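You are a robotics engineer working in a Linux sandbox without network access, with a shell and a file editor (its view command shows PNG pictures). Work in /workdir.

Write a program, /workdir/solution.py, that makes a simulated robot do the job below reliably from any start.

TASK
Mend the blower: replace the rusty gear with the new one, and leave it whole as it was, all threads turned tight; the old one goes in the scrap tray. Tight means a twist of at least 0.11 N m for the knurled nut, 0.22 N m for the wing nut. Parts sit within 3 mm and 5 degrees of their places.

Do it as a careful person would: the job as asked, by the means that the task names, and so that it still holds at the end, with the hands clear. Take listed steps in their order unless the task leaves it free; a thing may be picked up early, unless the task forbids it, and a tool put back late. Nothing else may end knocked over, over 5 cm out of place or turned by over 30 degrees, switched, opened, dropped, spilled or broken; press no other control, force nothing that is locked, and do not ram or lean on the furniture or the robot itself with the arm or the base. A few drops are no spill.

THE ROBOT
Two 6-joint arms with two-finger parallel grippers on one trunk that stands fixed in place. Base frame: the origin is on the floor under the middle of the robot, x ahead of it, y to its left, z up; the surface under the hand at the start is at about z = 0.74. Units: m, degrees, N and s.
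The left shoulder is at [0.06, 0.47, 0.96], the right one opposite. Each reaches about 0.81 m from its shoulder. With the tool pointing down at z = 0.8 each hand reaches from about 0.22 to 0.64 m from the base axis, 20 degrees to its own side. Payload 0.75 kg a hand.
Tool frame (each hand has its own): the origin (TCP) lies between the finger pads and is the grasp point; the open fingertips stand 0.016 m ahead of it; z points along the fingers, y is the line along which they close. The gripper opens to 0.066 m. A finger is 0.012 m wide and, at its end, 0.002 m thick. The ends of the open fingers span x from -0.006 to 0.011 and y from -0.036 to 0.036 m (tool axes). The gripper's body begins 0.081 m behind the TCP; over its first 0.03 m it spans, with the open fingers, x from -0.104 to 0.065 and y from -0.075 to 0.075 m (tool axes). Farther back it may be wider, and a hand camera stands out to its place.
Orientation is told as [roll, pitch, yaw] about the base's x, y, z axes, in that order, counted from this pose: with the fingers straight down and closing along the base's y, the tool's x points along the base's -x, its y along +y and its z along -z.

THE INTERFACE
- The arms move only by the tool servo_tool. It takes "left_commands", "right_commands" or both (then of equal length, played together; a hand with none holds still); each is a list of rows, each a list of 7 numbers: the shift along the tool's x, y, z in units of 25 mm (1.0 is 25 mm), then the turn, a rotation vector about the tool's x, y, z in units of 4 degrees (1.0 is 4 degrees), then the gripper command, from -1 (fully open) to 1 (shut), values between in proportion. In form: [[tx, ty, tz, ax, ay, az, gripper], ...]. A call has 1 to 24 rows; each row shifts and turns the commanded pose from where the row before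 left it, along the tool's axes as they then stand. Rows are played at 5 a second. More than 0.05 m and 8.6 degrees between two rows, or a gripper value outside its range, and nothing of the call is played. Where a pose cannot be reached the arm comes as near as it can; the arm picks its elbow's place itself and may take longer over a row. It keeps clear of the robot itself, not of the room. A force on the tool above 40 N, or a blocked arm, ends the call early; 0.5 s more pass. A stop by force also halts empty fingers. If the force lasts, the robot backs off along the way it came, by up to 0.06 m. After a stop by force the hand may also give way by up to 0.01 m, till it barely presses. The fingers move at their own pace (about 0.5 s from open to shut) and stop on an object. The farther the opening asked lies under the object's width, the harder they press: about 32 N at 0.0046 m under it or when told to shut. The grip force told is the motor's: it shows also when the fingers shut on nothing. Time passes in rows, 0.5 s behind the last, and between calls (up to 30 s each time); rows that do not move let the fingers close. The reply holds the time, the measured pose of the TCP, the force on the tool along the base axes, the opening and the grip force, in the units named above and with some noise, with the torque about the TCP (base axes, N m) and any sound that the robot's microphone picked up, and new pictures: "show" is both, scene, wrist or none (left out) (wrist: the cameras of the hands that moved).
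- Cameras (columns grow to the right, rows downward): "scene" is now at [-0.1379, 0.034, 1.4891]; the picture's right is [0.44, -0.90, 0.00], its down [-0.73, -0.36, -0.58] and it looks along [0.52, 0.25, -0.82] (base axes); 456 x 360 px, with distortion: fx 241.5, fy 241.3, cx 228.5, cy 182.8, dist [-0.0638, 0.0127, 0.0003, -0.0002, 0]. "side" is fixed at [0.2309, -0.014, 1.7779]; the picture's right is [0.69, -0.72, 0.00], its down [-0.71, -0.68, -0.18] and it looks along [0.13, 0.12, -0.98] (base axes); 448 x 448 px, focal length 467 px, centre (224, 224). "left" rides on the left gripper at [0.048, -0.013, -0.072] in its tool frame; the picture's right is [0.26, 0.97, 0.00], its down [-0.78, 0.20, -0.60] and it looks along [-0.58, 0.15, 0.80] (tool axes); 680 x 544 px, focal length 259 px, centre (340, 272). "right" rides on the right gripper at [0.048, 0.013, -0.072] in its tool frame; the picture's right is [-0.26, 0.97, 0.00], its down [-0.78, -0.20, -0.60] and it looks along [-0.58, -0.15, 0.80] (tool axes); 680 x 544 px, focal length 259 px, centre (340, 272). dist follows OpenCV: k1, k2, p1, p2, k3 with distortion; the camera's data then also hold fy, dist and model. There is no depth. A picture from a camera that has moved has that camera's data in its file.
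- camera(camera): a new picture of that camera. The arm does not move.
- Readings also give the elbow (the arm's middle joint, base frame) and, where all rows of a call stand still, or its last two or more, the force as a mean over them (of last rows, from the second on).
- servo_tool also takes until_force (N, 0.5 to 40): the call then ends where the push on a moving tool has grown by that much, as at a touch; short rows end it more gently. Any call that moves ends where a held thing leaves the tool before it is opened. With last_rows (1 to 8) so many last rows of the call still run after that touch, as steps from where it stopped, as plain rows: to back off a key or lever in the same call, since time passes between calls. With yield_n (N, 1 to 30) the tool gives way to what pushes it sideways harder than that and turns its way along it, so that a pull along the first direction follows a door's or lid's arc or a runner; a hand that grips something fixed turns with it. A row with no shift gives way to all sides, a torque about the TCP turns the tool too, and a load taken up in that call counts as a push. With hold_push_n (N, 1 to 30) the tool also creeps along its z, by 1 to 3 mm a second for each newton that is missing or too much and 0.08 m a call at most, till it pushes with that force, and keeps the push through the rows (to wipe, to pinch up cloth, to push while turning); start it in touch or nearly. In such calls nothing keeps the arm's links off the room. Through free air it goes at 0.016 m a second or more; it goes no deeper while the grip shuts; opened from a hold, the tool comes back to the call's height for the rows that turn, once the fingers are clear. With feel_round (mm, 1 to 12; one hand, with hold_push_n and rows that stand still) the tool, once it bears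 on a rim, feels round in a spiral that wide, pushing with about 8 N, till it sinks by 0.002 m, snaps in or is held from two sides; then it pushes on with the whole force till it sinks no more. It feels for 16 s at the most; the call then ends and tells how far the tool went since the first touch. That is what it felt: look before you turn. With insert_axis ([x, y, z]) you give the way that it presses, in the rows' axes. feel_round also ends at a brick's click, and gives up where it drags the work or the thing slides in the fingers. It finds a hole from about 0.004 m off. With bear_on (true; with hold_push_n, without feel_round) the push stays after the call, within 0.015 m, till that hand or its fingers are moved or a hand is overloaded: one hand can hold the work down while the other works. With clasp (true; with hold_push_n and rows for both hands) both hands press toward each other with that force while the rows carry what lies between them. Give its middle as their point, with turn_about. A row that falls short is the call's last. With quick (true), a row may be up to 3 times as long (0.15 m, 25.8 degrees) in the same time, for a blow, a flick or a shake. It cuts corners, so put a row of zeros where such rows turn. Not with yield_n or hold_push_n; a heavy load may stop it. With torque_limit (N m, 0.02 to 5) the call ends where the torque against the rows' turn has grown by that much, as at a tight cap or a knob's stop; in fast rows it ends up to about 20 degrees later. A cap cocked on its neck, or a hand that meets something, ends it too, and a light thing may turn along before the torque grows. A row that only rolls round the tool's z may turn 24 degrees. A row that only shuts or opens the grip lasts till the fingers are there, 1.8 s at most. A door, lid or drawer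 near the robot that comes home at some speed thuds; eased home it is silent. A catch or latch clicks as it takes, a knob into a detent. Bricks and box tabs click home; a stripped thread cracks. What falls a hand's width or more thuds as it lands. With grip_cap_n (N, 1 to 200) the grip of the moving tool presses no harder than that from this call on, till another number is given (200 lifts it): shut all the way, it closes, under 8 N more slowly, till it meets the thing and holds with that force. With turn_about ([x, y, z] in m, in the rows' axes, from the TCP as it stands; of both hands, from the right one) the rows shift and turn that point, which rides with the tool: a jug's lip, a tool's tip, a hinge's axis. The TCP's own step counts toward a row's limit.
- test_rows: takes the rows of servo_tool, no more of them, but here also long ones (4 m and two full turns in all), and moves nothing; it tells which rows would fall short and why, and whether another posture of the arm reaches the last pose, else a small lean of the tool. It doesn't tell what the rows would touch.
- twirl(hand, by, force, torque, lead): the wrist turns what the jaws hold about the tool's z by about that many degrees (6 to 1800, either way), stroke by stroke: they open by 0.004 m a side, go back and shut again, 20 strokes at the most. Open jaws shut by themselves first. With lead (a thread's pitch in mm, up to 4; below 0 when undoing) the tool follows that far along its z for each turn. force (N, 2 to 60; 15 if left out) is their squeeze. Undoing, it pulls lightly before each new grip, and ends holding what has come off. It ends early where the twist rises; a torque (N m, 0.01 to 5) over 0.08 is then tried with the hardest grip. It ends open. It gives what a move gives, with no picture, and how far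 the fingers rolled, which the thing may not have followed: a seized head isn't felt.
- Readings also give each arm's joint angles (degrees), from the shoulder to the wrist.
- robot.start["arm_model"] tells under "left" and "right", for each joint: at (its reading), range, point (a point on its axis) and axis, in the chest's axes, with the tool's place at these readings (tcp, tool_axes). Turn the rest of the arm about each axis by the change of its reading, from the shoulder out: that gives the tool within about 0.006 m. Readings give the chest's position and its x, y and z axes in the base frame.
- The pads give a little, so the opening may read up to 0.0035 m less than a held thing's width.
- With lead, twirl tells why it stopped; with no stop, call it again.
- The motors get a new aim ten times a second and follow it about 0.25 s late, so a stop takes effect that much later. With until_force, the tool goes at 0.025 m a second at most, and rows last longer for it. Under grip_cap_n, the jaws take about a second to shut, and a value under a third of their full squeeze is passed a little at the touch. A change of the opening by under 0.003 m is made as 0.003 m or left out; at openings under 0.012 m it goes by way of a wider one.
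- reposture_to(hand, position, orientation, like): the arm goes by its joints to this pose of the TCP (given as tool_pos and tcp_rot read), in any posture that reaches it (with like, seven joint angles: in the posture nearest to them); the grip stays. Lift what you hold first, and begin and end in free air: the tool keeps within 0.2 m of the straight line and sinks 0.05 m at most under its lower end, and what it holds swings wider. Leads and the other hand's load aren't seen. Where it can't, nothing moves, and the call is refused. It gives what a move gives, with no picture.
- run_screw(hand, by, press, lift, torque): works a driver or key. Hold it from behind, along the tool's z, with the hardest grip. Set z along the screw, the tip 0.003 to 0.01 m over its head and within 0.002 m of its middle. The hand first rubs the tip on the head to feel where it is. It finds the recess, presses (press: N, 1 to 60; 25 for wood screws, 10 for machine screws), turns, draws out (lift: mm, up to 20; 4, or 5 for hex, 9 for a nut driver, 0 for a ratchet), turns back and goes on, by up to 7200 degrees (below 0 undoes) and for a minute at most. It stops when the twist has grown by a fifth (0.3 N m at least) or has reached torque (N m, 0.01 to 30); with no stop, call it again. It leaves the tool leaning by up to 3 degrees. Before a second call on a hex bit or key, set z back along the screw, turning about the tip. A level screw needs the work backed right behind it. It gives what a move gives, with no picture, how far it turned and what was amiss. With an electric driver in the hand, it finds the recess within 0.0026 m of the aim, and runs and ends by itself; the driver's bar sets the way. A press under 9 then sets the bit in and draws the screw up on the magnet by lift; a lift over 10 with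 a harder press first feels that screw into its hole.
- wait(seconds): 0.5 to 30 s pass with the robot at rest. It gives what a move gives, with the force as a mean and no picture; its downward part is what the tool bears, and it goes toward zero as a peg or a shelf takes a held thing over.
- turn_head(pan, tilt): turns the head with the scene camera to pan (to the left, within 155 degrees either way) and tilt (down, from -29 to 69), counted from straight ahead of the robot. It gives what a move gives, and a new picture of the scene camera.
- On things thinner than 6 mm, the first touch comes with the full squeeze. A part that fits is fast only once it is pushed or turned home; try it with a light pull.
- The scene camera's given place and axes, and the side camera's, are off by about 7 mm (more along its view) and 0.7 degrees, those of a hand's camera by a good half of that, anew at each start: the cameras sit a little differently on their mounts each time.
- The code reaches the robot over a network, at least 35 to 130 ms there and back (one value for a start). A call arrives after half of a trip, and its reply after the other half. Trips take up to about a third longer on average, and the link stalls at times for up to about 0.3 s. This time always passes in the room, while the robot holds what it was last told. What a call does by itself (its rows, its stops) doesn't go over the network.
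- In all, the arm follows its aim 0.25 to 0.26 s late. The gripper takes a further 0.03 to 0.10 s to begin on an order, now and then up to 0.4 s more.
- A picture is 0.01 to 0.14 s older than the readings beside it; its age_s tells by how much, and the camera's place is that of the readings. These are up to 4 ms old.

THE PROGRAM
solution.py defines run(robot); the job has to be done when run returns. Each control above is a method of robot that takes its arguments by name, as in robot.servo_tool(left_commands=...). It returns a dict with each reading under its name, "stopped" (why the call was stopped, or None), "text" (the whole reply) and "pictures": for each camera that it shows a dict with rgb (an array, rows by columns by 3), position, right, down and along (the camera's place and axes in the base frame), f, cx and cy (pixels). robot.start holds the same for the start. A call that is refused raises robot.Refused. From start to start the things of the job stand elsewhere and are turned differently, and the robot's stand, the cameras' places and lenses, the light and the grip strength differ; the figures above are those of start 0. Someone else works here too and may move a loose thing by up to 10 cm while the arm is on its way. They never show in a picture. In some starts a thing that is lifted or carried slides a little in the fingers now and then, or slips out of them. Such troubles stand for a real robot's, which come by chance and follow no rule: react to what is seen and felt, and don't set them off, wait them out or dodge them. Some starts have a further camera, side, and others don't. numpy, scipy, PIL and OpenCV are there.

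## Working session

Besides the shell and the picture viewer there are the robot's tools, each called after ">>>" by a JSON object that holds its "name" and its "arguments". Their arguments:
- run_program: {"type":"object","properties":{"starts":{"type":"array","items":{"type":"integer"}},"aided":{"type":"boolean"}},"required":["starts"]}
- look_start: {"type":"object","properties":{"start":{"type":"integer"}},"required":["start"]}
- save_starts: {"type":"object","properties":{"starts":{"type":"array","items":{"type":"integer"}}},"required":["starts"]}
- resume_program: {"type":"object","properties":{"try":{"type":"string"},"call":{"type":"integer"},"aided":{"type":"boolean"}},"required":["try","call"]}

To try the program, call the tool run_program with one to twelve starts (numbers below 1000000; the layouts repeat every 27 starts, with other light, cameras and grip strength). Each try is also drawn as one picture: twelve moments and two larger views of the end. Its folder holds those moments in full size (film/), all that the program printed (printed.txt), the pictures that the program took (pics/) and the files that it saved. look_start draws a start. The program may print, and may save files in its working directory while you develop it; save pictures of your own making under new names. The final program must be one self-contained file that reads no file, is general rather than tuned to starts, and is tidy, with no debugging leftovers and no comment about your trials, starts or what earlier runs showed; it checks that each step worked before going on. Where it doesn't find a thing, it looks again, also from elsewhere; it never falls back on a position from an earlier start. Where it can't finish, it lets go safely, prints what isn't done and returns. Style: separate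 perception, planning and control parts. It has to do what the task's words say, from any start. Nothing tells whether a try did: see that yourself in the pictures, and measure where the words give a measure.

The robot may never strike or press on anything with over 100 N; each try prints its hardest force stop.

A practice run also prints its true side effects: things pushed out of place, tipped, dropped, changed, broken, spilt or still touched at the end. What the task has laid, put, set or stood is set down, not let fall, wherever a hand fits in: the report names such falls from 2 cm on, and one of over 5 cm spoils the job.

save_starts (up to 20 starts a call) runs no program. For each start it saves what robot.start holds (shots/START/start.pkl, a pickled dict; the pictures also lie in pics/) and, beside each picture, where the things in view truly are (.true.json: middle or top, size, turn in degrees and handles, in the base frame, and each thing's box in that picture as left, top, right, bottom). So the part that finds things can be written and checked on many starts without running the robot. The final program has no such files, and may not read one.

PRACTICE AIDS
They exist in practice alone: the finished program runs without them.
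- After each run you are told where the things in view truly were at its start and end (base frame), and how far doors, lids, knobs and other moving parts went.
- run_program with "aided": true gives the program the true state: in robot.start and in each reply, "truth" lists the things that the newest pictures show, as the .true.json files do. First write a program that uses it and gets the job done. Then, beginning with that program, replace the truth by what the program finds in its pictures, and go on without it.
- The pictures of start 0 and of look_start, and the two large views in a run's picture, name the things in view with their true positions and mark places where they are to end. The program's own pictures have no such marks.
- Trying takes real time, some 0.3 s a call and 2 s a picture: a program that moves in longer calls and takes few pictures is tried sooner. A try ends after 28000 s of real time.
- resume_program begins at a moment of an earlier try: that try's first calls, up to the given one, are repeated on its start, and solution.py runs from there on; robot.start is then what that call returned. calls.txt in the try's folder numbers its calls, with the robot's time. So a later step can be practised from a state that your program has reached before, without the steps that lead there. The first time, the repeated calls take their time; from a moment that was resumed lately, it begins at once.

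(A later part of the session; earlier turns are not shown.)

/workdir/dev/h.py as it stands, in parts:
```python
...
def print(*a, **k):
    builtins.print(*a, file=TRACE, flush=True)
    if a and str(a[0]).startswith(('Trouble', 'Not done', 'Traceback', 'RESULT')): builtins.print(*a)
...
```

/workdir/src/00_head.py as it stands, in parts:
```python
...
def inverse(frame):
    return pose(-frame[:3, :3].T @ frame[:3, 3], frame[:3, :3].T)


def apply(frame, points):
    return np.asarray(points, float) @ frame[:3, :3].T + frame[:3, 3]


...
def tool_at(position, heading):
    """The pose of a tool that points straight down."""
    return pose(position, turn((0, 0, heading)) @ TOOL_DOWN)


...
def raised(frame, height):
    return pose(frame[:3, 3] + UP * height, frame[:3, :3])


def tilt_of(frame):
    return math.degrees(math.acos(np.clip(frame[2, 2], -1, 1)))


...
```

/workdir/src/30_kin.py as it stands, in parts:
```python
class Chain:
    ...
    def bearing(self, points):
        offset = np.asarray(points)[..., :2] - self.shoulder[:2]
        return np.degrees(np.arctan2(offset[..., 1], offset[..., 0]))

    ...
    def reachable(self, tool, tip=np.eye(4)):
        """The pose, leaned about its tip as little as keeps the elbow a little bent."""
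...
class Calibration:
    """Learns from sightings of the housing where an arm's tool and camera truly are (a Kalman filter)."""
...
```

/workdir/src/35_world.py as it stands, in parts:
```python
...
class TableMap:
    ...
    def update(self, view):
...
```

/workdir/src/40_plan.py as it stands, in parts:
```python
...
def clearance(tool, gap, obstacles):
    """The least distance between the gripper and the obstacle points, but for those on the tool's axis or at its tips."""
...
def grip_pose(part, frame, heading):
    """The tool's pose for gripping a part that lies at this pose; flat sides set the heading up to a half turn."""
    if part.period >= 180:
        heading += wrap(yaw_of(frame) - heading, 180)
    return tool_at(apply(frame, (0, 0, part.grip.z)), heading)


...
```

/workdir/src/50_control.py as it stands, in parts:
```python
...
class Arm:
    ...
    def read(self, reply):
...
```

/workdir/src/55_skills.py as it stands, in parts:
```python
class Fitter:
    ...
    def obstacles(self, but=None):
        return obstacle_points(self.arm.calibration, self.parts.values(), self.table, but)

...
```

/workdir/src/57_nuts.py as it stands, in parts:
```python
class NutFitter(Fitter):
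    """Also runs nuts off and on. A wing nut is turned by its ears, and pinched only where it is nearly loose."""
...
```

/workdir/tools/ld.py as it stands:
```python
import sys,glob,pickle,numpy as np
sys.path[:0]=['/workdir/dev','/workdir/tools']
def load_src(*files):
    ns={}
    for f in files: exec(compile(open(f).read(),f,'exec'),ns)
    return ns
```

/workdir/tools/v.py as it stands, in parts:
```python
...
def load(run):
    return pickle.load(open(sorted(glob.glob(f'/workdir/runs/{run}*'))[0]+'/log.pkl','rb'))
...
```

View /workdir/out/a.png

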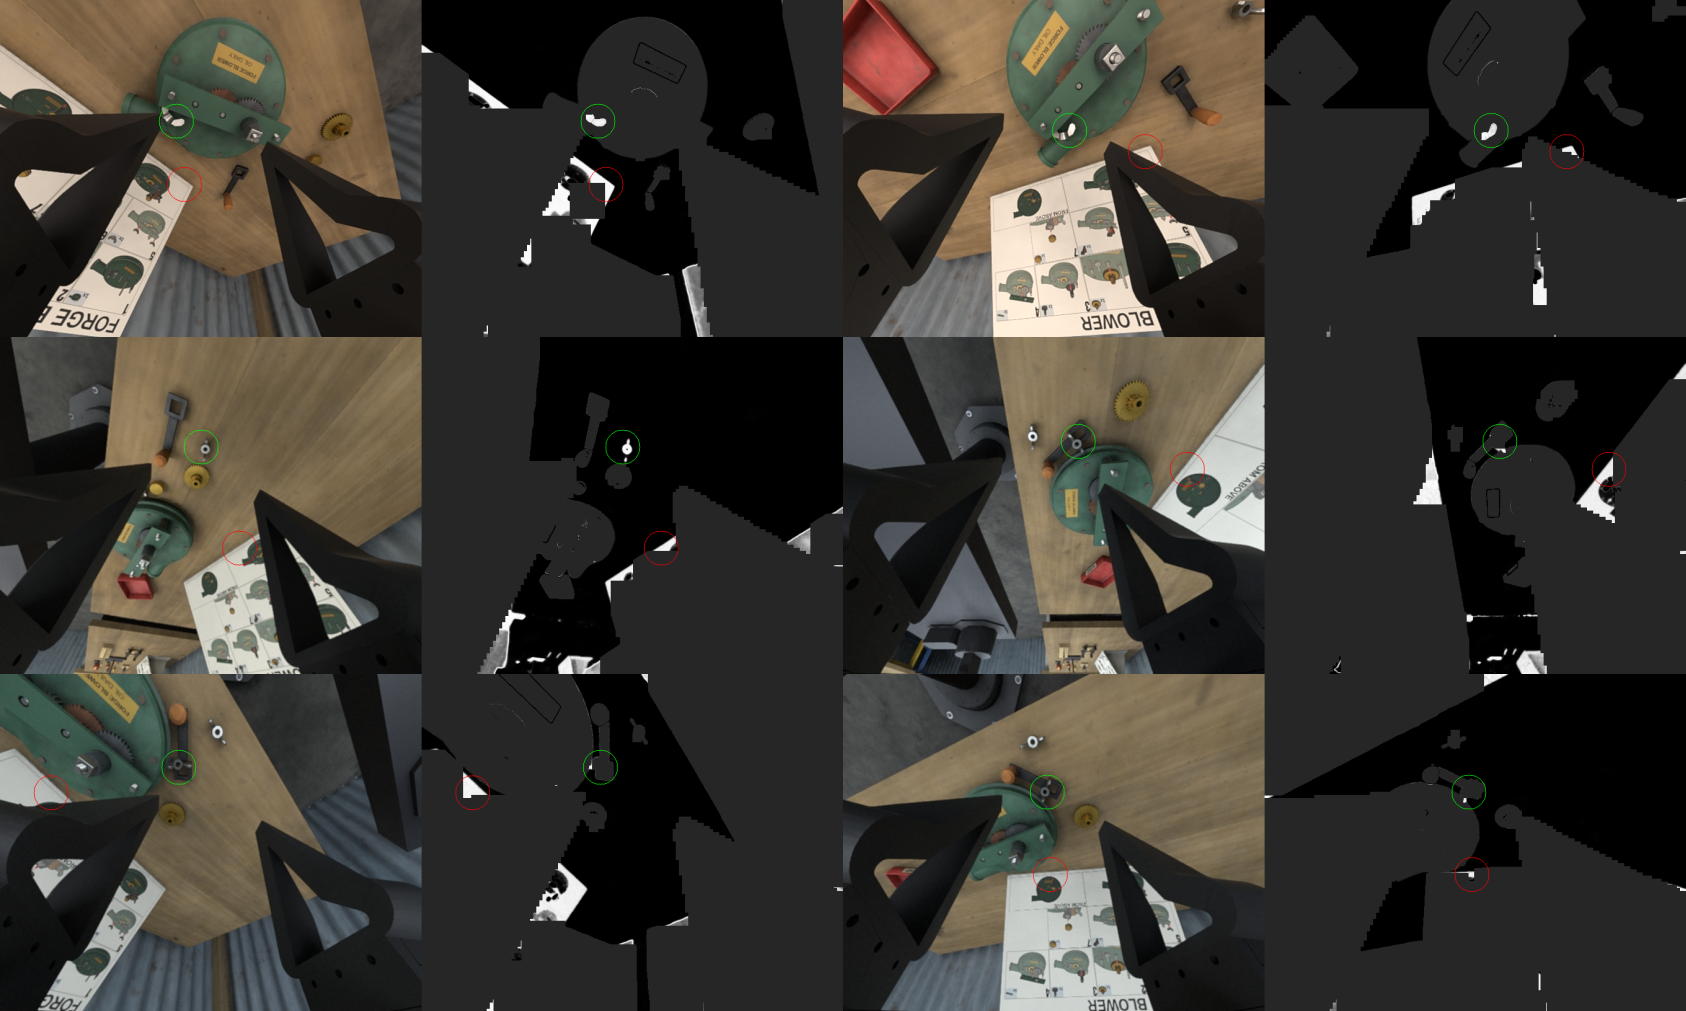

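```bash
cd /workdir; n=$(grep -n "SAVED s15" runs/064_start13/trace.txt | cut -d: -f1); tail -n +$n runs/064_start13/trace.txt | grep -v "housing doubt 0.1" | cut -c1-190 | head -90
```

```text
SAVED s15 call 1504 t 1716.4
 calibrate [call 1508 t 1724]
 find scrap tray [call 1518 t 1742]
   #229 scrap tray sup 0.89 len 485 col 0.70 d [-6.8 21.4 -1.2] [ 0.1 -0.1  1.1] at [247.  142.2  -1.2] yaw -153.0 tilt 0.1
 find rusty gear [call 1525 t 1753]
   #230 rusty gear sup 0.73 len 186 col 0.37 d [ 0.1 -0.1  0. ] [ 0.   0.  -0.3] at [-156.9    8.9    0.3] yaw -90.7 tilt 0.0
 grasp rusty gear [call 1529 t 1759]
   #231 rusty gear sup 0.73 len 307 col 0.39 d [ 0.9 -0.1  1.3] [ 0.  -0.   0.3] at [-157.     8.     1.6] yaw -90.3 tilt 0.0
    lower True n=5 miss [ 0.1 -0.5  0.  -0.1] tool [-157.4    7.7   43.6] sw -2 lean 0.1 op 29.6 push 2.6 Tz 0.00
   #232 rusty gear sup 0.79 len 337 col 0.39 d [-0.3 -0.  -0.9] [ 0.  -0.1 -0.2] at [-157.1    8.3    0.8] yaw -90.5 tilt 0.1
    lower False n=2 miss [-0.7  0.5 -4.1 -0.2] tool [-157.     9.1   42.9] sw -2 lean 0.6 op 29.6 push 5.9 Tz -0.03
    settle True n=5 miss [ 0.   0.   0.9 -0.6] tool [-157.     8.3   37.8] sw -2 lean 0.5 op 29.6 push -14.0 Tz 1.13
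    grip 14.7 sq 32.7
   #233 rusty gear (held) sup 0.77 len 284 col 0.38 d [ 0.1 -0.1  0.1] [-0.  -0.2 -0.1] at [-157.1    4.9   10.5] yaw -90.5 tilt 0.9
 park right [call 1548 t 1775]
   #234 rusty gear (held) sup 0.75 len 279 col 0.47 d [ 0.  -0.  -0.1] [ 0.  -0.2 -0. ] at [-156.9    3.4  199.1] yaw -90.8 tilt 1.7
 set_down [call 1552 t 1781]
   #236 rusty gear (held) sup 0.75 len 277 col 0.48 d [ 0.1 -0.   0.2] [-0.1  0.2 -0. ] at [-102.9 -170.3   19.5] yaw -40.4 tilt 0.5
    lower False n=5 miss [-0.7  0.2  0.   0.2] tool [-103.  -169.6   37.4] sw 58 lean 0.5 op 14.7 push 9.0 Tz 0.03
   #237 rusty gear sup 0.73 len 308 col 0.44 d [ 0.3  0.5 -0. ] [ 0.  -0.1 -0.3] at [-102.6 -169.4    0.1] yaw -40.8 tilt 0.1
 find rusty gear [call 1563 t 1792]
   #238 rusty gear sup 0.68 len 186 col 0.42 d [ 0.   0.  -0.1] [ 0. -0. -0.] at [-102.6 -169.4   -0. ] yaw -40.9 tilt 0.0
 grasp rusty gear [call 1566 t 1795]
   #239 rusty gear sup 0.70 len 284 col 0.44 d [-0.1 -0.3  0.3] [ 0.  -0.1  0.1] at [-102.8 -169.5    0.3] yaw -40.8 tilt 0.1
    lower True n=5 miss [ 0.8  0.2 -0.6  0.1] tool [-102.2 -170.1   42.9] sw 58 lean 0.2 op 29.7 push 1.3 Tz 0.00
   #240 rusty gear sup 0.76 len 323 col 0.46 d [0.3 0.1 0.1] [-0.  -0.1 -0.1] at [-102.6 -169.6    0.4] yaw -40.9 tilt 0.1
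    lower True n=2 miss [ 0.   0.4 -0.6  0. ] tool [-102.2 -169.5   39. ] sw 58 lean 0.6 op 29.7 push 1.2 Tz 0.09
    settle True n=0 miss [ 0.   0.4 -0.6  0. ] tool [-102.2 -169.5   39. ] sw 58 lean 0.6 op 29.7 push 1.2 Tz 0.09
    grip 14.7 sq 32.7
   #241 rusty gear (held) sup 0.72 len 266 col 0.47 d [ 0. -0. -0.] [-0.1 -0.2  0. ] at [-102.6 -171.4   13.2] yaw -40.8 tilt 0.4
 park right [call 1580 t 1807]
   #242 rusty gear (held) sup 0.79 len 291 col 0.47 d [-0.1 -0.  -0.1] [ 0. -0. -0.] at [-101.8 -173.1  200.6] yaw -41.0 tilt 0.7
 set_down [call 1584 t 1812]
   #244 rusty gear (held) sup 0.75 len 275 col 0.48 d [ 0.  -0.   0.2] [-0.   0.1  0. ] at [-100.9 -169.5   20.1] yaw -40.2 tilt 0.2
    lower False n=5 miss [ 0.2  0.2 -0.6  0.1] tool [-100.1 -170.3   38.5] sw 59 lean 0.8 op 14.7 push 7.8 Tz 0.10
   #245 rusty gear sup 0.73 len 306 col 0.44 d [ 0.1 -0.3 -0.3] [-0.  -0.1 -0.1] at [-100.7 -169.9    0.3] yaw -40.3 tilt 0.1
 find rusty gear [call 1595 t 1822]
   #246 rusty gear sup 0.70 len 192 col 0.41 d [-0.3 -0.  -0. ] [-0.   0.   0.3] at [-101.  -169.7    0.3] yaw -40.0 tilt 0.0
 grasp rusty gear [call 1598 t 1825]
   #247 rusty gear sup 0.71 len 292 col 0.44 d [ 0.3  0.1 -0.2] [-0.  -0.1 -0.4] at [-100.7 -169.8    0.1] yaw -40.3 tilt 0.1
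    lower True n=5 miss [0.2 0.1 0.6 0. ] tool [-100.5 -170.    41.5] sw 59 lean 0.3 op 29.7 push 1.3 Tz 0.02
   #248 rusty gear sup 0.74 len 322 col 0.46 d [0.3 0.4 0.8] [-0.  -0.1 -0.1] at [-100.2 -169.8    0.9] yaw -40.4 tilt 0.1
    lower True n=2 miss [ 1.2 -0.2  1.  -0.1] tool [ -99.7 -170.9   37.9] sw 59 lean 0.4 op 29.7 push 0.2 Tz 0.08
    settle False n=8 miss [ 0.7 -0.1 -0.1 -0.3] tool [ -99.9 -170.4   39. ] sw 59 lean 0.3 op 29.7 push -9.7 Tz 0.02
    grip 14.7 sq 32.8
   #249 rusty gear (held) sup 0.72 len 262 col 0.47 d [ 0.3 -0.  -0.4] [-0.1 -0.1 -0.2] at [-100.7 -173.2   12.4] yaw -40.7 tilt 0.9
 park right [call 1620 t 1844]
   #250 rusty gear (held) sup 0.78 len 286 col 0.48 d [-0.1  0.  -0.1] [ 0. -0.  0.] at [ -99.5 -172.8  201. ] yaw -40.7 tilt 1.1
 set_down [call 1624 t 1848]
   #252 rusty gear (held) sup 0.72 len 263 col 0.48 d [ 0. -0. -0.] [-0.  -0.1  0. ] at [-100.9 -167.8   19.3] yaw -40.7 tilt 0.2
    lower False n=5 miss [ 0.5  0.3 -0.3  0. ] tool [ -99.5 -168.9   39.1] sw 59 lean 0.2 op 14.7 push 13.6 Tz 0.11
   #253 rusty gear sup 0.71 len 290 col 0.44 d [ 0.1 -0.1 -0.2] [ 0.  -0.1 -0.2] at [-100.3 -168.1    0.2] yaw -40.8 tilt 0.1
Trouble: the rusty gear does not sit straight in the fingers.
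SAVED t05 call 1635 t 1858.7
 recover [call 1635 t 1859]
 find scrap tray [call 1639 t 1867]
   #254 scrap tray sup 0.72 len 409 col 0.73 d [ 0.  -0.1 -0.1] [-0.  -0.1 -0. ] at [246.9 142.2  -1.3] yaw -153.0 tilt 0.1
 find rusty gear [call 1646 t 1878]
   #255 rusty gear sup 0.74 len 187 col 0.43 d [0.2 0.5 0.9] [-0.   0.   0.3] at [ -99.8 -167.9    1. ] yaw -40.5 tilt 0.0
 grasp rusty gear [call 1650 t 1884]
   #256 rusty gear sup 0.70 len 287 col 0.44 d [-0.2 -0.3 -0.1] [ 0.  -0.1 -0.3] at [-100.2 -167.9    1. ] yaw -40.9 tilt 0.1
    lower True n=5 miss [-0.3 -0.4  0.8 -0.3] tool [-100.7 -167.9   42.2] sw 59 lean 0.2 op 29.7 push 1.0 Tz -0.01
   #257 rusty gear sup 0.77 len 332 col 0.46 d [ 0.  -0.3 -0.4] [-0.  -0.   0.2] at [-100.4 -168.2    0.6] yaw -40.7 tilt 0.1
    lower True n=2 miss [ 0.3  1.2 -0.6  0.3] tool [ -99.2 -167.8   39.1] sw 58 lean 0.2 op 29.7 push 0.2 Tz -0.04
    settle True n=1 miss [-0.   0.4 -0.4  0.3] tool [-100.1 -168.    38.9] sw 58 lean 0.2 op 29.7 push -0.1 Tz -0.01
    grip 14.7 sq 33.1
   #258 rusty gear (held) sup 0.72 len 265 col 0.47 d [ 0.2 -0.  -0.1] [-0.1 -0.1 -0. ] at [-101.1 -171.5   12.1] yaw -40.8 tilt 0.9
 park right [call 1667 t 1902]
   #259 rusty gear (held) sup 0.81 len 305 col 0.47 d [-0.  -0.  -0.1] [-0.  -0.1 -0. ] at [-102.3 -171.6  202.4] yaw -41.0 tilt 1.4
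 set_down [call 1671 t 1906]
   #261 rusty gear (held) sup 0.76 len 286 col 0.47 d [-0.  0.  0.] [ 0.  0. -0.] at [-102.4 -168.5   19.9] yaw -39.9 tilt 0.2
    lower False n=5 miss [-0.3  0.8 -0.4  0.2] tool [-102.  -168.    38.8] sw 58 lean 0.6 op 14.7 push 5.8 Tz 0.00
   #262 rusty gear sup 0.74 len 324 col 0.44 d [-0.2 -0.4  1.2] [-0. -0.  0.] at [-101.8 -168.1    1.7] yaw -40.2 tilt 0.0
 find rusty gear [call 1682 t 1917]
   #263 rusty gear sup 0.69 len 194 col 0.42 d [-0.1 -0.3 -0.3] [ 0.  -0.   0.2] at [-102.1 -168.3    1.4] yaw -40.0 tilt 0.0
 grasp rusty gear [call 1685 t 1920]
   #264 rusty gear sup 0.71 len 298 col 0.44 d [-0.3  0.3 -0.5] [ 0.  -0.1 -0.2] at [-102.1 -167.9    1. ] yaw -40.2 tilt 0.1
    lower True n=5 miss [ 1.9 -1.2  0.3  0. ] tool [-102.1 -170.1   42.6] sw 59 lean 0.8 op 29.7 push 0.6 Tz 0.00
   #265 rusty gear sup 0.80 len 344 col 0.46 d [ 0.1 -0.3 -0.3] [-0. -0.  0.] at [-102.3 -168.1    0.6] yaw -40.2 tilt 0.1
    lower True n=2 miss [-0.1  0.2 -0.4  0.1] tool [-102.2 -167.9   39. ] sw 58 lean 0.3 op 29.7 push 0.7 Tz -0.01
    settle True n=0 miss [-0.1  0.2 -0.4  0.1] tool [-102.2 -167.9   39. ] sw 58 lean 0.3 op 29.7 push 0.7 Tz -0.01
    grip 14.7 sq 33.0
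   #266 rusty gear (held) sup 0.71 len 264 col 0.47 d [-0.  -0.  -0.2] [-0.1 -0.3  0.1] at [-102.9 -170.6   12.4] yaw -40.2 tilt 0.9
 park right [call 1699 t 1932]
   #267 rusty gear (held) sup 0.79 len 294 col 0.48 d [-0.1 -0.  -0.1] [ 0.  -0.   0.1] at [-102.3 -169.9  200. ] yaw -40.4 tilt 1.1
 set_down [call 1703 t 1937]
   #269 rusty gear (held) sup 0.75 len 280 col 0.47 d [ 0.  -0.   0.1] [-0. -0. -0.] at [-103.6 -168.2   19.4] yaw -39.9 tilt 0.3
    lower False n=5 miss [ 0.7  0.7 -0.   0.2] tool [-102.7 -168.4   38.6] sw 58 lean 0.0 op 14.7 push 7.3 Tz 0.01
   #270 rusty gear sup 0.72 len 301 col 0.45 d [-0.3 -0.2  0.2] [-0.  -0.1  0. ] at [-102.9 -168.4    0.3] yaw -40.0 tilt 0.1
 find rusty gear [call 1714 t 1948]
```

```bash
cd /workdir; n=$(grep -n "SAVED s15" runs/064_start16/trace.txt | cut -d: -f1); tail -n +$n runs/064_start16/trace.txt | grep -v "housing doubt 0.1" | cut -c1-190 | head -50;  n=$(grep -n "SAVED s15" runs/064_start26/trace.txt | cut -d: -f1); tail -n +$n runs/064_start26/trace.txt | grep -v "housing doubt 0.1" | cut -c1-190 | head -50
```

```text
SAVED s15 call 1626 t 1801.7
 calibrate [call 1630 t 1810]
 find scrap tray [call 1640 t 1827]
   #242 scrap tray sup 0.54 len 318 col 0.72 d [-0.6  3.4 -1.6] [-0. -0. -1.] at [266.7  84.7  -1.8] yaw -144.6 tilt 0.0
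 find rusty gear [call 1647 t 1839]
   #243 rusty gear sup 0.78 len 199 col 0.34 d [ 0.3 -1.3 -0.1] [ 0.1 -0.   0.2] at [-149.4   21.9    0.3] yaw -106.0 tilt 0.1
 grasp rusty gear [call 1651 t 1845]
   #244 rusty gear sup 0.76 len 303 col 0.36 d [-0.1 -0.2 -0.6] [ 0.1 -0.  -0.1] at [-149.5   22.1   -0.3] yaw -106.1 tilt 0.1
    lower False n=6 miss [ 0.2  1.2 -2.4  0.7] tool [-148.3   22.3   44.1] sw 6 lean 0.1 op 29.7 push 8.9 Tz -0.21
   #245 rusty gear sup 0.78 len 327 col 0.35 d [-0.4 -0.1  0.5] [-0.  -0.1  0.2] at [-149.5   22.4    0.2] yaw -105.9 tilt 0.1
    lower False n=1 miss [ 0.1  1.7 -5.5  1.1] tool [-147.9   22.9   43.7] sw 5 lean 0.3 op 29.7 push 13.1 Tz -0.55
    settle False n=0 miss [ 0.1  1.7 -5.5  1.1] tool [-147.9   22.9   43.7] sw 5 lean 0.3 op 29.7 push 13.1 Tz -0.55
Trouble: the hand did not get down to the rusty gear.
SAVED t03 call 1662 t 1853.9
 recover [call 1662 t 1854]
 find scrap tray [call 1666 t 1862]
   #246 scrap tray sup 0.62 len 419 col 0.73 d [ 0.1 -0.7 -0.2] [-0. -0. -0.] at [266.2  85.2  -2. ] yaw -144.6 tilt 0.1
 find rusty gear [call 1673 t 1873]
   #247 rusty gear sup 0.77 len 194 col 0.35 d [ 0.3  0.1 -0.3] [ 0.  -0.  -0.2] at [-149.5   22.1   -0.1] yaw -106.1 tilt 0.0
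 grasp rusty gear [call 1677 t 1879]
   #248 rusty gear sup 0.79 len 314 col 0.35 d [-0.3  0.  -0. ] [ 0.1 -0.   0.1] at [-149.4   22.4   -0.2] yaw -106.0 tilt 0.1
    lower False n=5 miss [-0.4  0.1 -2.5  0.7] tool [-149.4   22.8   44.3] sw 6 lean 0.3 op 29.7 push 7.3 Tz -0.20
   #249 rusty gear sup 0.83 len 356 col 0.36 d [ 0.1 -0.2  0.3] [ 0.  -0.  -0.1] at [-149.6   22.3    0.1] yaw -106.1 tilt 0.1
    lower False n=1 miss [-1.2  0.8 -6.   0.7] tool [-149.2   23.7   44.1] sw 6 lean 0.9 op 29.7 push 10.4 Tz -0.35
    settle False n=1 miss [-1.2  0.7 -6.   0.5] tool [-149.3   23.6   44.1] sw 6 lean 0.9 op 29.7 push 14.6 Tz -0.61
Trouble: the hand did not get down to the rusty gear.
SAVED t04 call 1688 t 1888.5
 recover [call 1688 t 1888]
 find scrap tray [call 1692 t 1897]
   #250 scrap tray sup 0.62 len 366 col 0.73 d [0.1 0.  0.3] [ 0.  -0.   0.1] at [266.2  85.1  -1.7] yaw -144.5 tilt 0.0
 find rusty gear [call 1699 t 1908]
   #251 rusty gear sup 0.78 len 194 col 0.34 d [ 0.2 -0.2 -0.4] [-0.  -0.   0.5] at [-149.9   22.1   -0.2] yaw -105.6 tilt 0.0
 grasp rusty gear [call 1703 t 1914]
   #252 rusty gear sup 0.84 len 331 col 0.36 d [-0.2  0.2  0.1] [ 0.1 -0.1 -0.3] at [-149.6   22.3   -0.1] yaw -105.9 tilt 0.1
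    lower False n=5 miss [-1.  -0.5 -2.4 -0.1] tool [-150.5   23.    44.3] sw 7 lean 0.6 op 29.7 push 6.9 Tz -0.08
   #253 rusty gear sup 0.80 len 345 col 0.37 d [ 0.1 -0.2  0.2] [ 0.  -0.  -0.1] at [-149.8   22.2    0.1] yaw -106.0 tilt 0.0
    lower False n=1 miss [-1.4  0.1 -6.4  0.2] tool [-150.2   23.5   44.5] sw 7 lean 0.8 op 29.7 push 10.4 Tz -0.20
    settle False n=1 miss [-2.4  1.3 -6.1  1. ] tool [-149.4   24.9   44.3] sw 6 lean 1.3 op 29.7 push 18.8 Tz -0.56
Trouble: the hand did not get down to the rusty gear.
SAVED t05 call 1714 t 1923.5
 recover [call 1714 t 1924]
 find scrap tray [call 1718 t 1932]
   #254 scrap tray sup 0.63 len 372 col 0.72 d [-0.2  0.5  0.1] [-0. -0.  0.] at [266.6  84.9  -1.7] yaw -144.5 tilt 0.0
 find rusty gear [call 1725 t 1943]
   #255 rusty gear sup 0.76 len 194 col 0.36 d [1.4 0.4 2.7] [-0.  -0.   0.4] at [-149.8   20.8    2.9] yaw -105.6 tilt 0.0
 grasp rusty gear [call 1729 t 1949]
   #256 rusty gear sup 0.77 len 294 col 0.37 d [-0.9 -0.  -1.4] [ 0.  -0.  -0.2] at [-149.6   21.7    1.4] yaw -105.9 tilt 0.0
    lower False n=6 miss [-0.2  1.5 -0.7  0.3] tool [-148.2   22.3   44.1] sw 7 lean 0.7 op 29.7 push 8.3 Tz -0.21
   #257 rusty gear sup 0.78 len 332 col 0.37 d [-0.2 -0.4 -0.9] [ 0.   0.  -0.1] at [-149.9   22.     0.5] yaw -106.0 tilt 0.0
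    lower False n=1 miss [ 0.1  2.  -5.5  0.4] tool [-148.    22.5   44. ] sw 6 lean 0.8 op 29.7 push 8.4 Tz -0.18
SAVED s15 call 1250 t 1506.4
 calibrate [call 1254 t 1514]
 find scrap tray [call 1264 t 1532]
   #190 scrap tray sup 0.56 len 341 col 0.75 d [-18.2  -2.4  -1.6] [-0.  -0.   3.1] at [275.3   9.1  -2. ] yaw -175.4 tilt 0.0
 find rusty gear [call 1271 t 1543]
   #191 rusty gear sup 0.72 len 174 col 0.44 d [-0.3 -0.3 -0.2] [ 0.  -0.  -0.4] at [-155.7  -46.9   -0.1] yaw -51.7 tilt 0.0
 grasp rusty gear [call 1275 t 1549]
   #192 rusty gear sup 0.71 len 269 col 0.46 d [-0.3 -0.4  0.1] [ 0.  -0.   0.3] at [-156.1  -46.9    0. ] yaw -51.4 tilt 0.0
    lower True n=5 miss [-0.6  0.2 -0.6  0.3] tool [-155.9  -46.3   42.6] sw 38 lean 0.2 op 29.7 push 0.4 Tz 0.05
   #193 rusty gear sup 0.68 len 278 col 0.48 d [ 0.2 -0.3  0.4] [-0. -0. -0.] at [-156.2  -47.3    0.4] yaw -51.4 tilt 0.1
    lower True n=3 miss [ 0.7 -0.1  0.7 -0.1] tool [-156.4  -48.    37.7] sw 39 lean 0.3 op 29.7 push 0.6 Tz -0.02
    settle True n=0 miss [ 0.7 -0.1  0.7 -0.1] tool [-156.4  -48.    37.7] sw 39 lean 0.3 op 29.7 push 0.6 Tz -0.02
    grip 15.1 sq 28.0
   #194 rusty gear (held) sup 0.63 len 217 col 0.49 d [-0.2  0.2 -0.4] [-0.2 -0.2  0.1] at [-158.4  -49.1   12.2] yaw -51.3 tilt 0.9
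 park right [call 1292 t 1566]
   [1293] stopped in row 5 (left hand): the held thing left the tool; the commanded pose is now the measured one []
Trouble: the left arm was stopped on its way.
SAVED t04 call 1293 t 1568.5
 recover [call 1293 t 1568]
    grip 0.0 sq 22.3
Trouble: the rusty gear slipped out of the fingers.
 find_fallen rusty gear [call 1297 t 1573]
 find rusty gear [call 1297 t 1573]
   #195 search rusty gear True 0.67 [307.7 182.6] cpu 3.3
   #197 recognise rusty gear True score 11.5 tilt 1 at [308. 184. 758.] true: off [-6. 10. -1.] tilt 0 cpu 9
 find scrap tray [call 1309 t 1608]
   #198 scrap tray sup 0.55 len 335 col 0.72 d [ 0.   1.2 -0.1] [-0.  -0.  -0.1] at [275.3   7.9  -2. ] yaw -175.5 tilt 0.0
 find rusty gear [call 1316 t 1619]
   #199 rusty gear sup 0.75 len 182 col 0.43 d [-0.3  0.  -0.3] [ 0.  -0.  -0.1] at [-161.6  -50.5    0.6] yaw 138.7 tilt 0.0
 grasp rusty gear [call 1320 t 1625]
   #200 rusty gear sup 0.71 len 257 col 0.40 d [-0.2 -0.2 -1.3] [ 0.1  0.  -0.1] at [-161.2  -50.5   -0.7] yaw 138.6 tilt 0.1
    lower True n=5 miss [ 1.3 -1.3  0.5 -0. ] tool [-162.6  -51.7   40.8] sw -41 lean 0.2 op 29.5 push 1.3 Tz 0.04
   #201 rusty gear sup 0.68 len 269 col 0.40 d [0.3 0.2 0.7] [ 0.1 -0.   0.1] at [-161.6  -50.4    0. ] yaw 138.7 tilt 0.1
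    lower True n=2 miss [-0.6  0.   0.4 -0. ] tool [-161.5  -49.8   37.6] sw -41 lean 0.3 op 29.5 push 0.3 Tz 0.02
    settle True n=0 miss [-0.6  0.   0.4 -0. ] tool [-161.5  -49.8   37.6] sw -41 lean 0.3 op 29.5 push 0.3 Tz 0.02
    grip 14.9 sq 28.2
   #202 rusty gear (held) sup 0.73 len 256 col 0.37 d [-0.3 -0.5 -0.2] [ 0.  -0.3 -0. ] at [-163.8  -51.2   11.5] yaw 138.6 tilt 0.8
 park right [call 1336 t 1641]
   #203 rusty gear (held) sup 0.75 len 266 col 0.47 d [-0.3 -0.3 -0.4] [-0.   0.2 -0.4] at [-164.4  -51.6  202.5] yaw 138.2 tilt 1.1
 set_down [call 1340 t 1646]
   #205 rusty gear (held) sup 0.60 len 209 col 0.38 d [ 0.  -0.1 -0.3] [ 0.1 -0.2  0.4] at [-198.4  -47.7   19.7] yaw 87.8 tilt 0.3
    lower False n=5 miss [-0.6  1.6  0.9  0.2] tool [-197.1  -47.5   37. ] sw -97 lean 0.8 op 15.0 push 6.4 Tz 0.02
   #206 rusty gear sup 0.63 len 238 col 0.39 d [-0.3 -0.2  0.1] [ 0.  -0.   0.2] at [-196.6  -47.6   -0.9] yaw 87.8 tilt 0.0
 find rusty gear [call 1351 t 1657]
   #207 rusty gear sup 0.74 len 185 col 0.41 d [-0.2  0.   0. ] [ 0.  -0.  -0.3] at [-196.7  -47.8   -0.8] yaw 87.5 tilt 0.0
 grasp rusty gear [call 1354 t 1660]
   #208 rusty gear sup 0.69 len 256 col 0.39 d [ 0.3 -0.1 -0.6] [ 0. -0.  0.] at [-196.5  -47.4   -1.4] yaw 87.5 tilt 0.0
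    lower True n=5 miss [ 0.8 -0.3  0.8 -0.1] tool [-196.9  -48.2   39.8] sw -96 lean 0.1 op 30.0 push 0.6 Tz 0.07
   #209 rusty gear sup 0.62 len 251 col 0.39 d [-0.2  0.2  0.4] [ 0.1 -0.  -0.2] at [-196.8  -47.7   -1. ] yaw 87.3 tilt 0.1
    lower True n=1 miss [ 0.4 -0.3 -0.   0. ] tool [-197.1  -48.1   37. ] sw -96 lean 0.1 op 30.0 push -0.2 Tz 0.05
```

```bash
cd /workdir; ls shots/0 shots/0/pics; python - <<'EOF'
import json,glob,numpy as np
rows=[]
for s in range(27):
    T={}
    for f in glob.glob(f'shots/{s}/pics/*.true.json'):
        d=json.load(open(f)); d=d if isinstance(d,list) else d.get('things')
        for x in d: T[x['name']]=x
    c=lambda n:np.array(T[n].get('centre') or T[n].get('top'))[:2]*1000
    L,R=np.array([60,470]),np.array([60,-470]); n=np.linalg.norm
    g=c('rusty gear') if 'rusty gear' in T else c('gear bridge'); t=c('tray') if 'tray' in T else c('scrap tray')
    rows.append((g[1],'%2d gear %s L %3.0f R %3.0f | tray %s L %3.0f R %3.0f | new %s'%(s,g,n(g-L),n(g-R),t,n(t-L),n(t-R),c('new gear') if 'new gear' in T else '')))
for _,r in sorted(rows): print(r)
EOF
```

```text
shots/0:
pics
start.pkl

shots/0/pics:
000_left.json
000_left.png
000_left.true.json
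000_right.json
000_right.png
000_right.true.json
000_scene.json
000_scene.png
000_scene.true.json
000_side.json
000_side.png
000_side.true.json
16 gear [374.  34.] L 537 R 594 | tray [ 371. -244.] L 779 R 384 | new [394. 238.]
26 gear [362.  35.] L 530 R 588 | tray [ 396. -236.] L 782 R 409 | new [505. 268.]
 7 gear [442.  54.] L 565 R 648 | tray [ 476. -242.] L 825 R 474 | new [490. 247.]
13 gear [397.  64.] L 528 R 631 | tray [ 388. -219.] L 763 R 413 | new [417. 334.]
 4 gear [402.  72.] L 525 R 641 | tray [ 409. -175.] L 733 R 457 | new [505. 270.]
22 gear [425.  72.] L 540 R 653 | tray [ 518. -276.] L 875 R 497 | new [466. 341.]
19 gear [421.  80.] L 531 R 658 | tray [ 368. -252.] L 785 R 377 | new [286. 335.]
24 gear [415.  90.] L 520 R 663 | tray [ 447. -205.] L 778 R 469 | new [373. 339.]
 3 gear [405. 106.] L 502 R 671 | tray [ 363. -248.] L 779 R 376 | new [577. 101.]
 9 gear [394. 106.] L 494 R 666 | tray [ 401. -210.] L 761 R 429 | new [406. 339.]
20 gear [427. 108.] L 515 R 685 | tray [ 393. -200.] L 748 R 429 | new [414. 331.]
12 gear [432. 110.] L 518 R 689 | tray [ 428. -215.] L 778 R 448 | new [344. 308.]
14 gear [385. 111.] L 484 R 666 | tray [ 400. -247.] L 794 R 407 | new [304. 327.]
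 5 gear [457. 113.] L 534 R 705 | tray [ 524. -208.] L 822 R 533 | new [490. 281.]
 2 gear [433. 115.] L 515 R 694 | tray [ 359. -240.] L 770 R 377 | new [287. 276.]
25 gear [459. 116.] L 533 R 709 | tray [ 409. -222.] L 775 R 428 | new [533. 342.]
 1 gear [415. 117.] L 501 R 686 | tray [ 433. -192.] L 760 R 465 | new [458. 306.]
21 gear [429. 119.] L 509 R 695 | tray [ 364. -233.] L 766 R 385 | new [417. 307.]
15 gear [421. 148.] L 484 R 716 | tray [ 311. -130.] L 650 R 423 | new [319. 451.]
11 gear [404. 150.] L 470 R 709 | tray [ 423. -139.] L 709 R 491 | new [416. 411.]
18 gear [458. 180.] L 492 R 762 | tray [ 336. -171.] L 698 R 407 | new [354. 397.]
23 gear [383. 181.] L 433 R 727 | tray [354. -97.] L 639 R 475 | new [282. 413.]
 8 gear [490. 190.] L 513 R 788 | tray [460. -68.] L 670 R 567 | new [444. 433.]
 6 gear [370. 212.] L 403 R 749 | tray [330. -84.] L 616 R 471 | new [407. 453.]
 0 gear [456. 213.] L 472 R 789 | tray [334. -68.] L 604 R 486 | new [310. 410.]
17 gear [397. 249.] L 403 R 794 | tray [443. -46.] L 643 R 571 | new [420. 531.]
10 gear [383. 252.] L 390 R 791 | tray [344. -89.] L 627 R 475 | new [301. 505.]
```

```bash
cd /workdir; python tools/v.py 064_start16 243 245 raw sc=680 cols=2; ls runs/064_start16/film | head -20; head -40 tools/pin.py
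```

```text
00_0s.png
01_60s.png
02_110s.png
03_197s.png
04_304s.png
05_466s.png
06_675s.png
07_832s.png
08_1023s.png
09_1328s.png
10_1633s.png
11_2004s.png
import sys,time; sys.path.insert(0,'/workdir/tools')
from held import *
import types
D=pickle.load(open('out/drops.pkl','rb')); a,b=map(int,sys.argv[1:3]); PP=[job_parts(),job_parts()]; R={}
try: C=pickle.load(open('out/recposes.pkl','rb'))
except Exception:
    C={}; Q={}
    for i in (0,1): Q.update(pickle.load(open(f'out/rec{i}.pkl','rb')))
    for n,F in Q.items(): C[n]=max(F,key=lambda x:x[0][3]**0.5*x[0][2]*x[1])[0][0]
    pickle.dump(C,open('out/recposes.pkl','wb'))
st=pickle.load(open('shots/0/start.pkl','rb')); CH={s:Chain(st,s) for s in('left','right')}
for n in list(range(len(D)))[a::b]:
    d=D[n]; e=d['views'][-1]; P=PP[0]; v=view(e,P); part=P[d['name']]; part.tipped=True; part.place=C[n]
    if tilt_of(part.place)<5 and part.place[2,3]<746: part.tipped=False; continue
    arm=types.SimpleNamespace(chain=CH[e['side']],calibration=types.SimpleNamespace(housing=inverse(e['base'])@e['housing']))
    obs=obstacle_points(arm.calibration,P.values(),TableMap(),part); t=time.process_time()
    p=choose_pinch(arm,part,obs,[]); t=time.process_time()-t
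    s='%2d %-6s t%3d z%2d r%3d hd%3d'%(n,d['name'],tilt_of(part.place),apply(part.place,part.middle)[2]-740,arm.chain.distance(part.place[:3,3]),norm(apply(part.place,part.middle)[:2]-arm.calibration.housing[:2,3]))
    if p is None: print(s,'NONE %.1fs'%t,flush=True)
    else:
        place=inverse(p.tool)@part.place; T=stance(part,place); q=arm.chain.solve(p.tool,arm.chain.guess(p.tool))
        print(s,'%s gap%2d lean%2d put%2d resid%3d'%(p.point.round().astype(int),p.gap,180-tilt_of(p.tool),180-tilt_of(T),tilt_of(T@place)),'pt',apply(inverse(p.tool),apply(part.place,p.point))[[0,2]].round(),'q',q[3:].round(),'%.1fs'%t,flush=True)
    part.tipped=False
```

View /workdir/runs/064_start16/film.png

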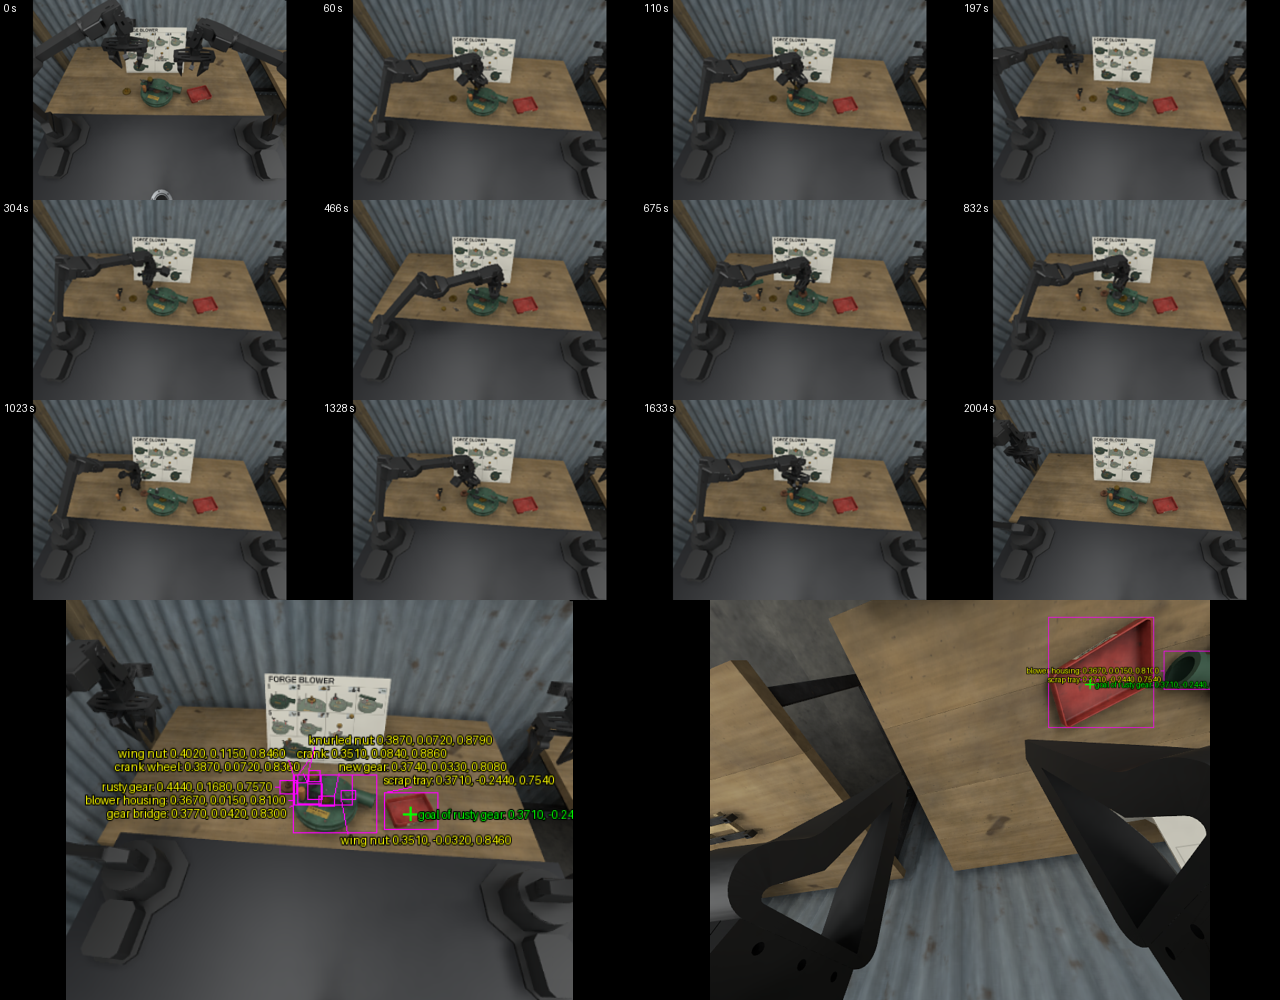

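```bash
cd /workdir; cat > tools/st.py <<'EOF'
"""Offline fitter from a saved state."""
import sys,pickle,types,os,numpy as np,glob
ns={}; exec(''.join(open(f).read() for f in sorted(glob.glob('/workdir/src/*.py'))),ns); globals().update(ns)
np.set_printoptions(precision=2,suppress=True,linewidth=200)
def fitter(path):
    d=pickle.load(open(path,'rb')); st=dict(pickle.load(open('/workdir/shots/0/start.pkl','rb'))); st['arm_model']=d['model']; st['chest position']=d['chest']
    f=NutFitter(types.SimpleNamespace(start=st)); arms={A.side:A for A in f.arms}; f.housing,f.arm=d['housing'],arms.get(d['arm']); f.table.bare,f.table.leaflet=d['table']
    for s,a in d['arms'].items():
        A=arms[s]; A.joints=A.aim=a['aim']
        if a['cal']: A.calibration=Calibration(A.chain,np.eye(4),np.eye(4)); A.calibration.__dict__.update(a['cal'])
    for k,(place,mounted,holder) in d['parts'].items():
        p=f.parts[k]; p.place,p.mounted,p.holder=place,mounted,arms.get(holder); p.tipped,p.width=d['tipped'][k]
        if holder: arms[holder].load=p
    return f
EOF
cat > /tmp/a.py <<'EOF'
from st import *
f=fitter('runs/064_start16/t03.state'); A=f.arm; g=f.parts['rusty']; obs=f.obstacles(g)
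print(A.side,A.chain.wrist,A.chain.span,A.chain.shoulder)
for sw in range(-180,180,15):
    T=grip_pose(g,g.place,A.chain.bearing(g.place[:3,3])+sw); print(sw,'%.1f'%clearance(T,30,obs),end=' | ')
T=grip_pose(g,g.place,A.chain.bearing(g.place[:3,3])+6); T=raised(T,6); H=A.calibration.housing
print(); 
for n,p in dict(knurl=(-40,0,148),handle=(-40,-78,176),wing=(-86,0,118),wingl=(-86,22,116),wingr=(-86,-22,116),bridge=(-100,19,94)).items(): print(n,apply(inverse(T)@H,p))
R=f.arms[1].chain
for d in (590,610,630,650,670,690,710,730):
    print(d,[round(180-tilt_of(R.reachable(tool_at((60+d,-470,z),0)))) for z in (778,830,890,945)])
EOF
PYTHONPATH=tools python /tmp/a.py
```

```text
knurl free [2370, 2370, 2371, 2372, 2372, 2372, 2372, 2372, 2372, 2372, 2373, 2373, 2373, 2373, 2373, 2373, 2373, 2374, 2374, 2374, 2374, 2374]
  not []
  rise [0.3, 0.4, 0.4, 0.4, 0.4, 0.5, 0.5, 0.5, 0.5, 0.5, 0.6, 0.6, 0.6, 0.6, 0.6, 0.7, 0.7, 0.7, 0.7, 0.7, 0.7, 0.7, 0.7, 0.8, 0.8, 0.8, 0.8, 0.8, 0.8, 0.8, 0.8, 0.8, 0.9, 0.9, 0.9, 1.1, 1.1, 1.1, 1.2, 1.2, 1.2, 1.2, 1.3, 1.5]
  op [28.4, 28.4, 28.4, 28.4, 28.6, 28.6, 28.6, 28.6, 28.6, 28.6, 28.6, 28.6, 28.6, 28.6, 28.6, 28.6, 28.6, 28.6, 28.7, 28.7, 28.7, 28.8, 28.8, 28.8, 28.8, 28.8, 28.8, 28.8, 28.8, 28.8, 28.8, 28.8, 28.8, 28.8, 28.8, 28.8, 28.9, 28.9, 28.9, 28.9, 29.0, 29.0, 29.0, 29.0]
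inner free [2176, 2181, 2186, 2194, 2198, 2199, 2201, 2203, 2203, 2208, 2212, 2213, 2218, 2219, 2252, 2254, 2256, 2258, 2323]
  not [2143]
  rise [-0.3, -0.1, -0.1, 0.0, 0.1, 0.1, 0.2, 0.2, 0.2, 0.2, 0.2, 0.3, 0.3, 0.3, 0.3, 0.4, 0.4, 0.4, 0.4, 0.5, 0.5, 0.5, 0.5, 0.5, 0.5, 0.5, 0.6, 0.7, 0.8, 0.8, 0.9, 1.0, 1.2, 1.4, 1.4, 1.4, 1.5, 1.6, 2.1, 2.2, 2.7]
  op [16.3, 16.5, 16.5, 16.5, 16.6, 16.7, 17.0, 17.0, 17.2, 17.2, 17.2, 17.3, 17.3, 17.3, 17.3, 17.3, 17.3, 17.3, 17.4, 17.4, 17.5, 17.5, 17.6, 17.6, 17.6, 17.6, 17.7, 17.7, 17.7, 17.7, 17.7, 17.7, 17.7, 17.8, 17.8, 17.8, 17.8, 17.8, 17.8, 17.8, 26.0]
outer free [2145, 2174, 2176, 2183, 2186, 2187, 2187, 2196, 2198, 2202, 2203, 2231, 2232, 2237, 2284, 2329, 2335, 2346, 2371]
  not [2111, 2166]
  rise [-2.0, -1.9, -1.3, -1.1, -1.1, -0.7, -0.4, -0.3, 0.2, 0.3, 0.3, 0.4, 0.4, 0.4, 0.5, 0.5, 0.5, 0.6, 0.6, 0.6, 0.7, 0.7, 1.0, 1.1, 1.1, 1.1, 1.3, 1.3, 1.8, 1.9, 2.6, 2.7, 2.9, 3.4, 3.6, 3.7, 5.8, 5.9]
  op [15.1, 15.4, 16.1, 16.1, 16.1, 16.2, 16.3, 16.3, 16.5, 16.5, 16.6, 16.9, 16.9, 17.0, 17.1, 17.1, 17.2, 17.3, 17.3, 17.3, 17.4, 17.4, 17.5, 17.5, 17.6, 17.6, 17.6, 17.6, 17.7, 17.7, 17.7, 17.7, 17.7, 17.7, 17.8, 17.8, 17.8, 17.9]
('outer', 1998, 2.9, 22.3, 17.3, 16.3, 3.1, '-', '055_start19')
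('outer', 2012, 3.6, 22.0, 17.4, 16.3, 8.2, '-', '055_start7')
('outer', 2371, 3.4, 22.3, 17.2, 16.1, 8.0, 'True', '055_start7')
('outer', 2174, 5.8, 24.8, 17.3, 15.1, 1.7, 'True', '057_start0')
('outer', 2196, 2.6, 22.1, 17.3, 16.2, 1.4, 'True', '057_start1')
('outer', 2007, 2.7, 21.6, 17.6, 16.5, 1.1, '-', '057_start5')
('inner', 2199, 2.7, 21.7, 17.4, 16.3, 1.2, 'True', '057_start7')
('outer', 2111, 3.7, 22.9, 17.4, 16.1, 1.8, 'False', '057_start7')
('outer', 2335, 5.9, 24.7, 17.2, 15.4, 2.1, 'True', '057_start7')Traceback (most recent call last):
  File "/tmp/a.py", line 2, in <module>
    f=fitter('runs/064_start16/t03.state'); A=f.arm; g=f.parts['rusty']; obs=f.obstacles(g)
      ^^^^^^
NameError: name 'fitter' is not defined. Did you mean: 'filter'?
```

View /workdir/out/a.png

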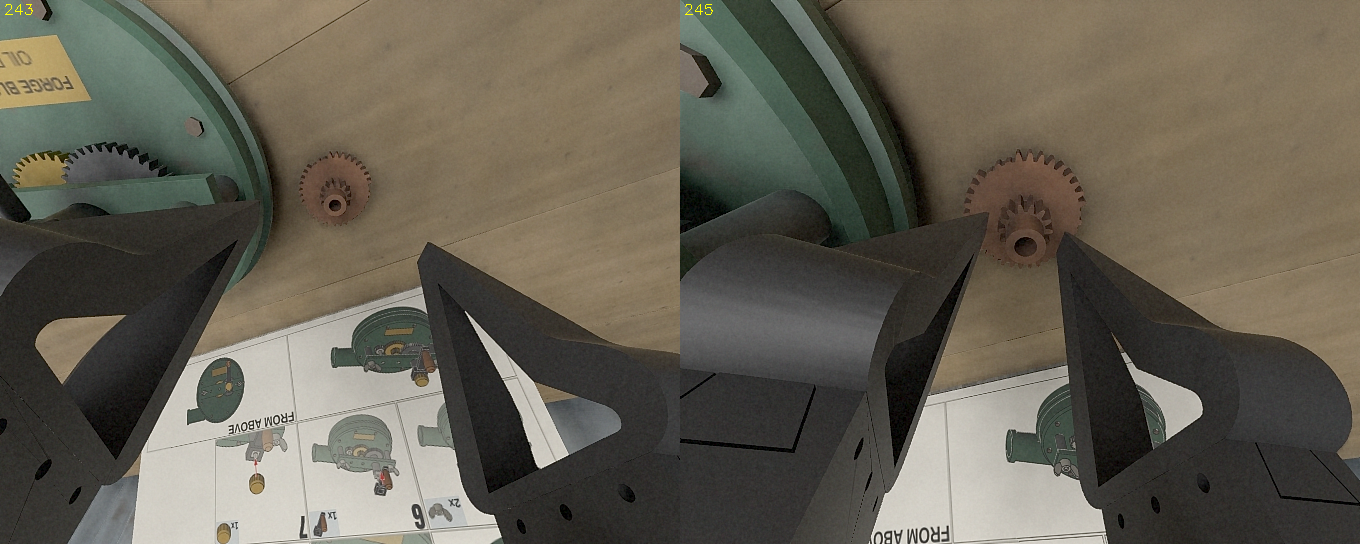

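```bash
cd /workdir; mv tools/st.py tools/offl.py; sed -i 's/from st import/from offl import/' /tmp/a.py; PYTHONPATH=tools python /tmp/a.py
```

```text
Traceback (most recent call last):
  File "/tmp/a.py", line 1, in <module>
    from offl import *
  File "/workdir/tools/offl.py", line 3, in <module>
    ns={}; exec(''.join(open(f).read() for f in sorted(glob.glob('/workdir/src/*.py'))),ns); globals().update(ns)
           ~~~~^^^^^^^^^^^^^^^^^^^^^^^^^^^^^^^^^^^^^^^^^^^^^^^^^^^^^^^^^^^^^^^^^^^^^^^^^^^^
  File "<string>", line 11, in <module>
ModuleNotFoundError: No module named 'cv2'
```

```bash
cd /workdir; echo $PYTHONPATH; PYTHONPATH=tools:$PYTHONPATH python /tmp/a.py
```

```text
left [  -0.04   -0.04 -199.81] 605.9513705911006 [ 60.  470.  959.9]
-180 1.8 | -165 0.7 | -150 1.7 | -135 0.0 | -120 0.0 | -105 0.0 | -90 0.0 | -75 0.0 | -60 0.0 | -45 0.0 | -30 0.0 | -15 0.0 | 0 1.8 | 15 1.7 | 30 0.0 | 45 0.0 | 60 0.0 | 75 0.0 | 90 0.0 | 105 0.0 | 120 0.0 | 135 0.3 | 150 0.0 | 165 0.9 | 
knurl [  -2.42 -111.74 -103.85]
handle [  73.63 -129.05 -131.85]
wing [  7.79 -66.89 -73.85]
wingl [-13.66 -62.   -71.85]
wingr [ 29.24 -71.77 -71.85]
bridge [ -7.63 -49.02 -49.85]
590 [0, 1, 4, 9]
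610 [6, 7, 10, 14]
630 [12, 13, 16, 19]
650 [18, 19, 21, 25]
670 [24, 24, 27, 31]
690 [30, 31, 33, 37]
710 [37, 37, 39, 43]
730 [45, 45, 46, 49]
```

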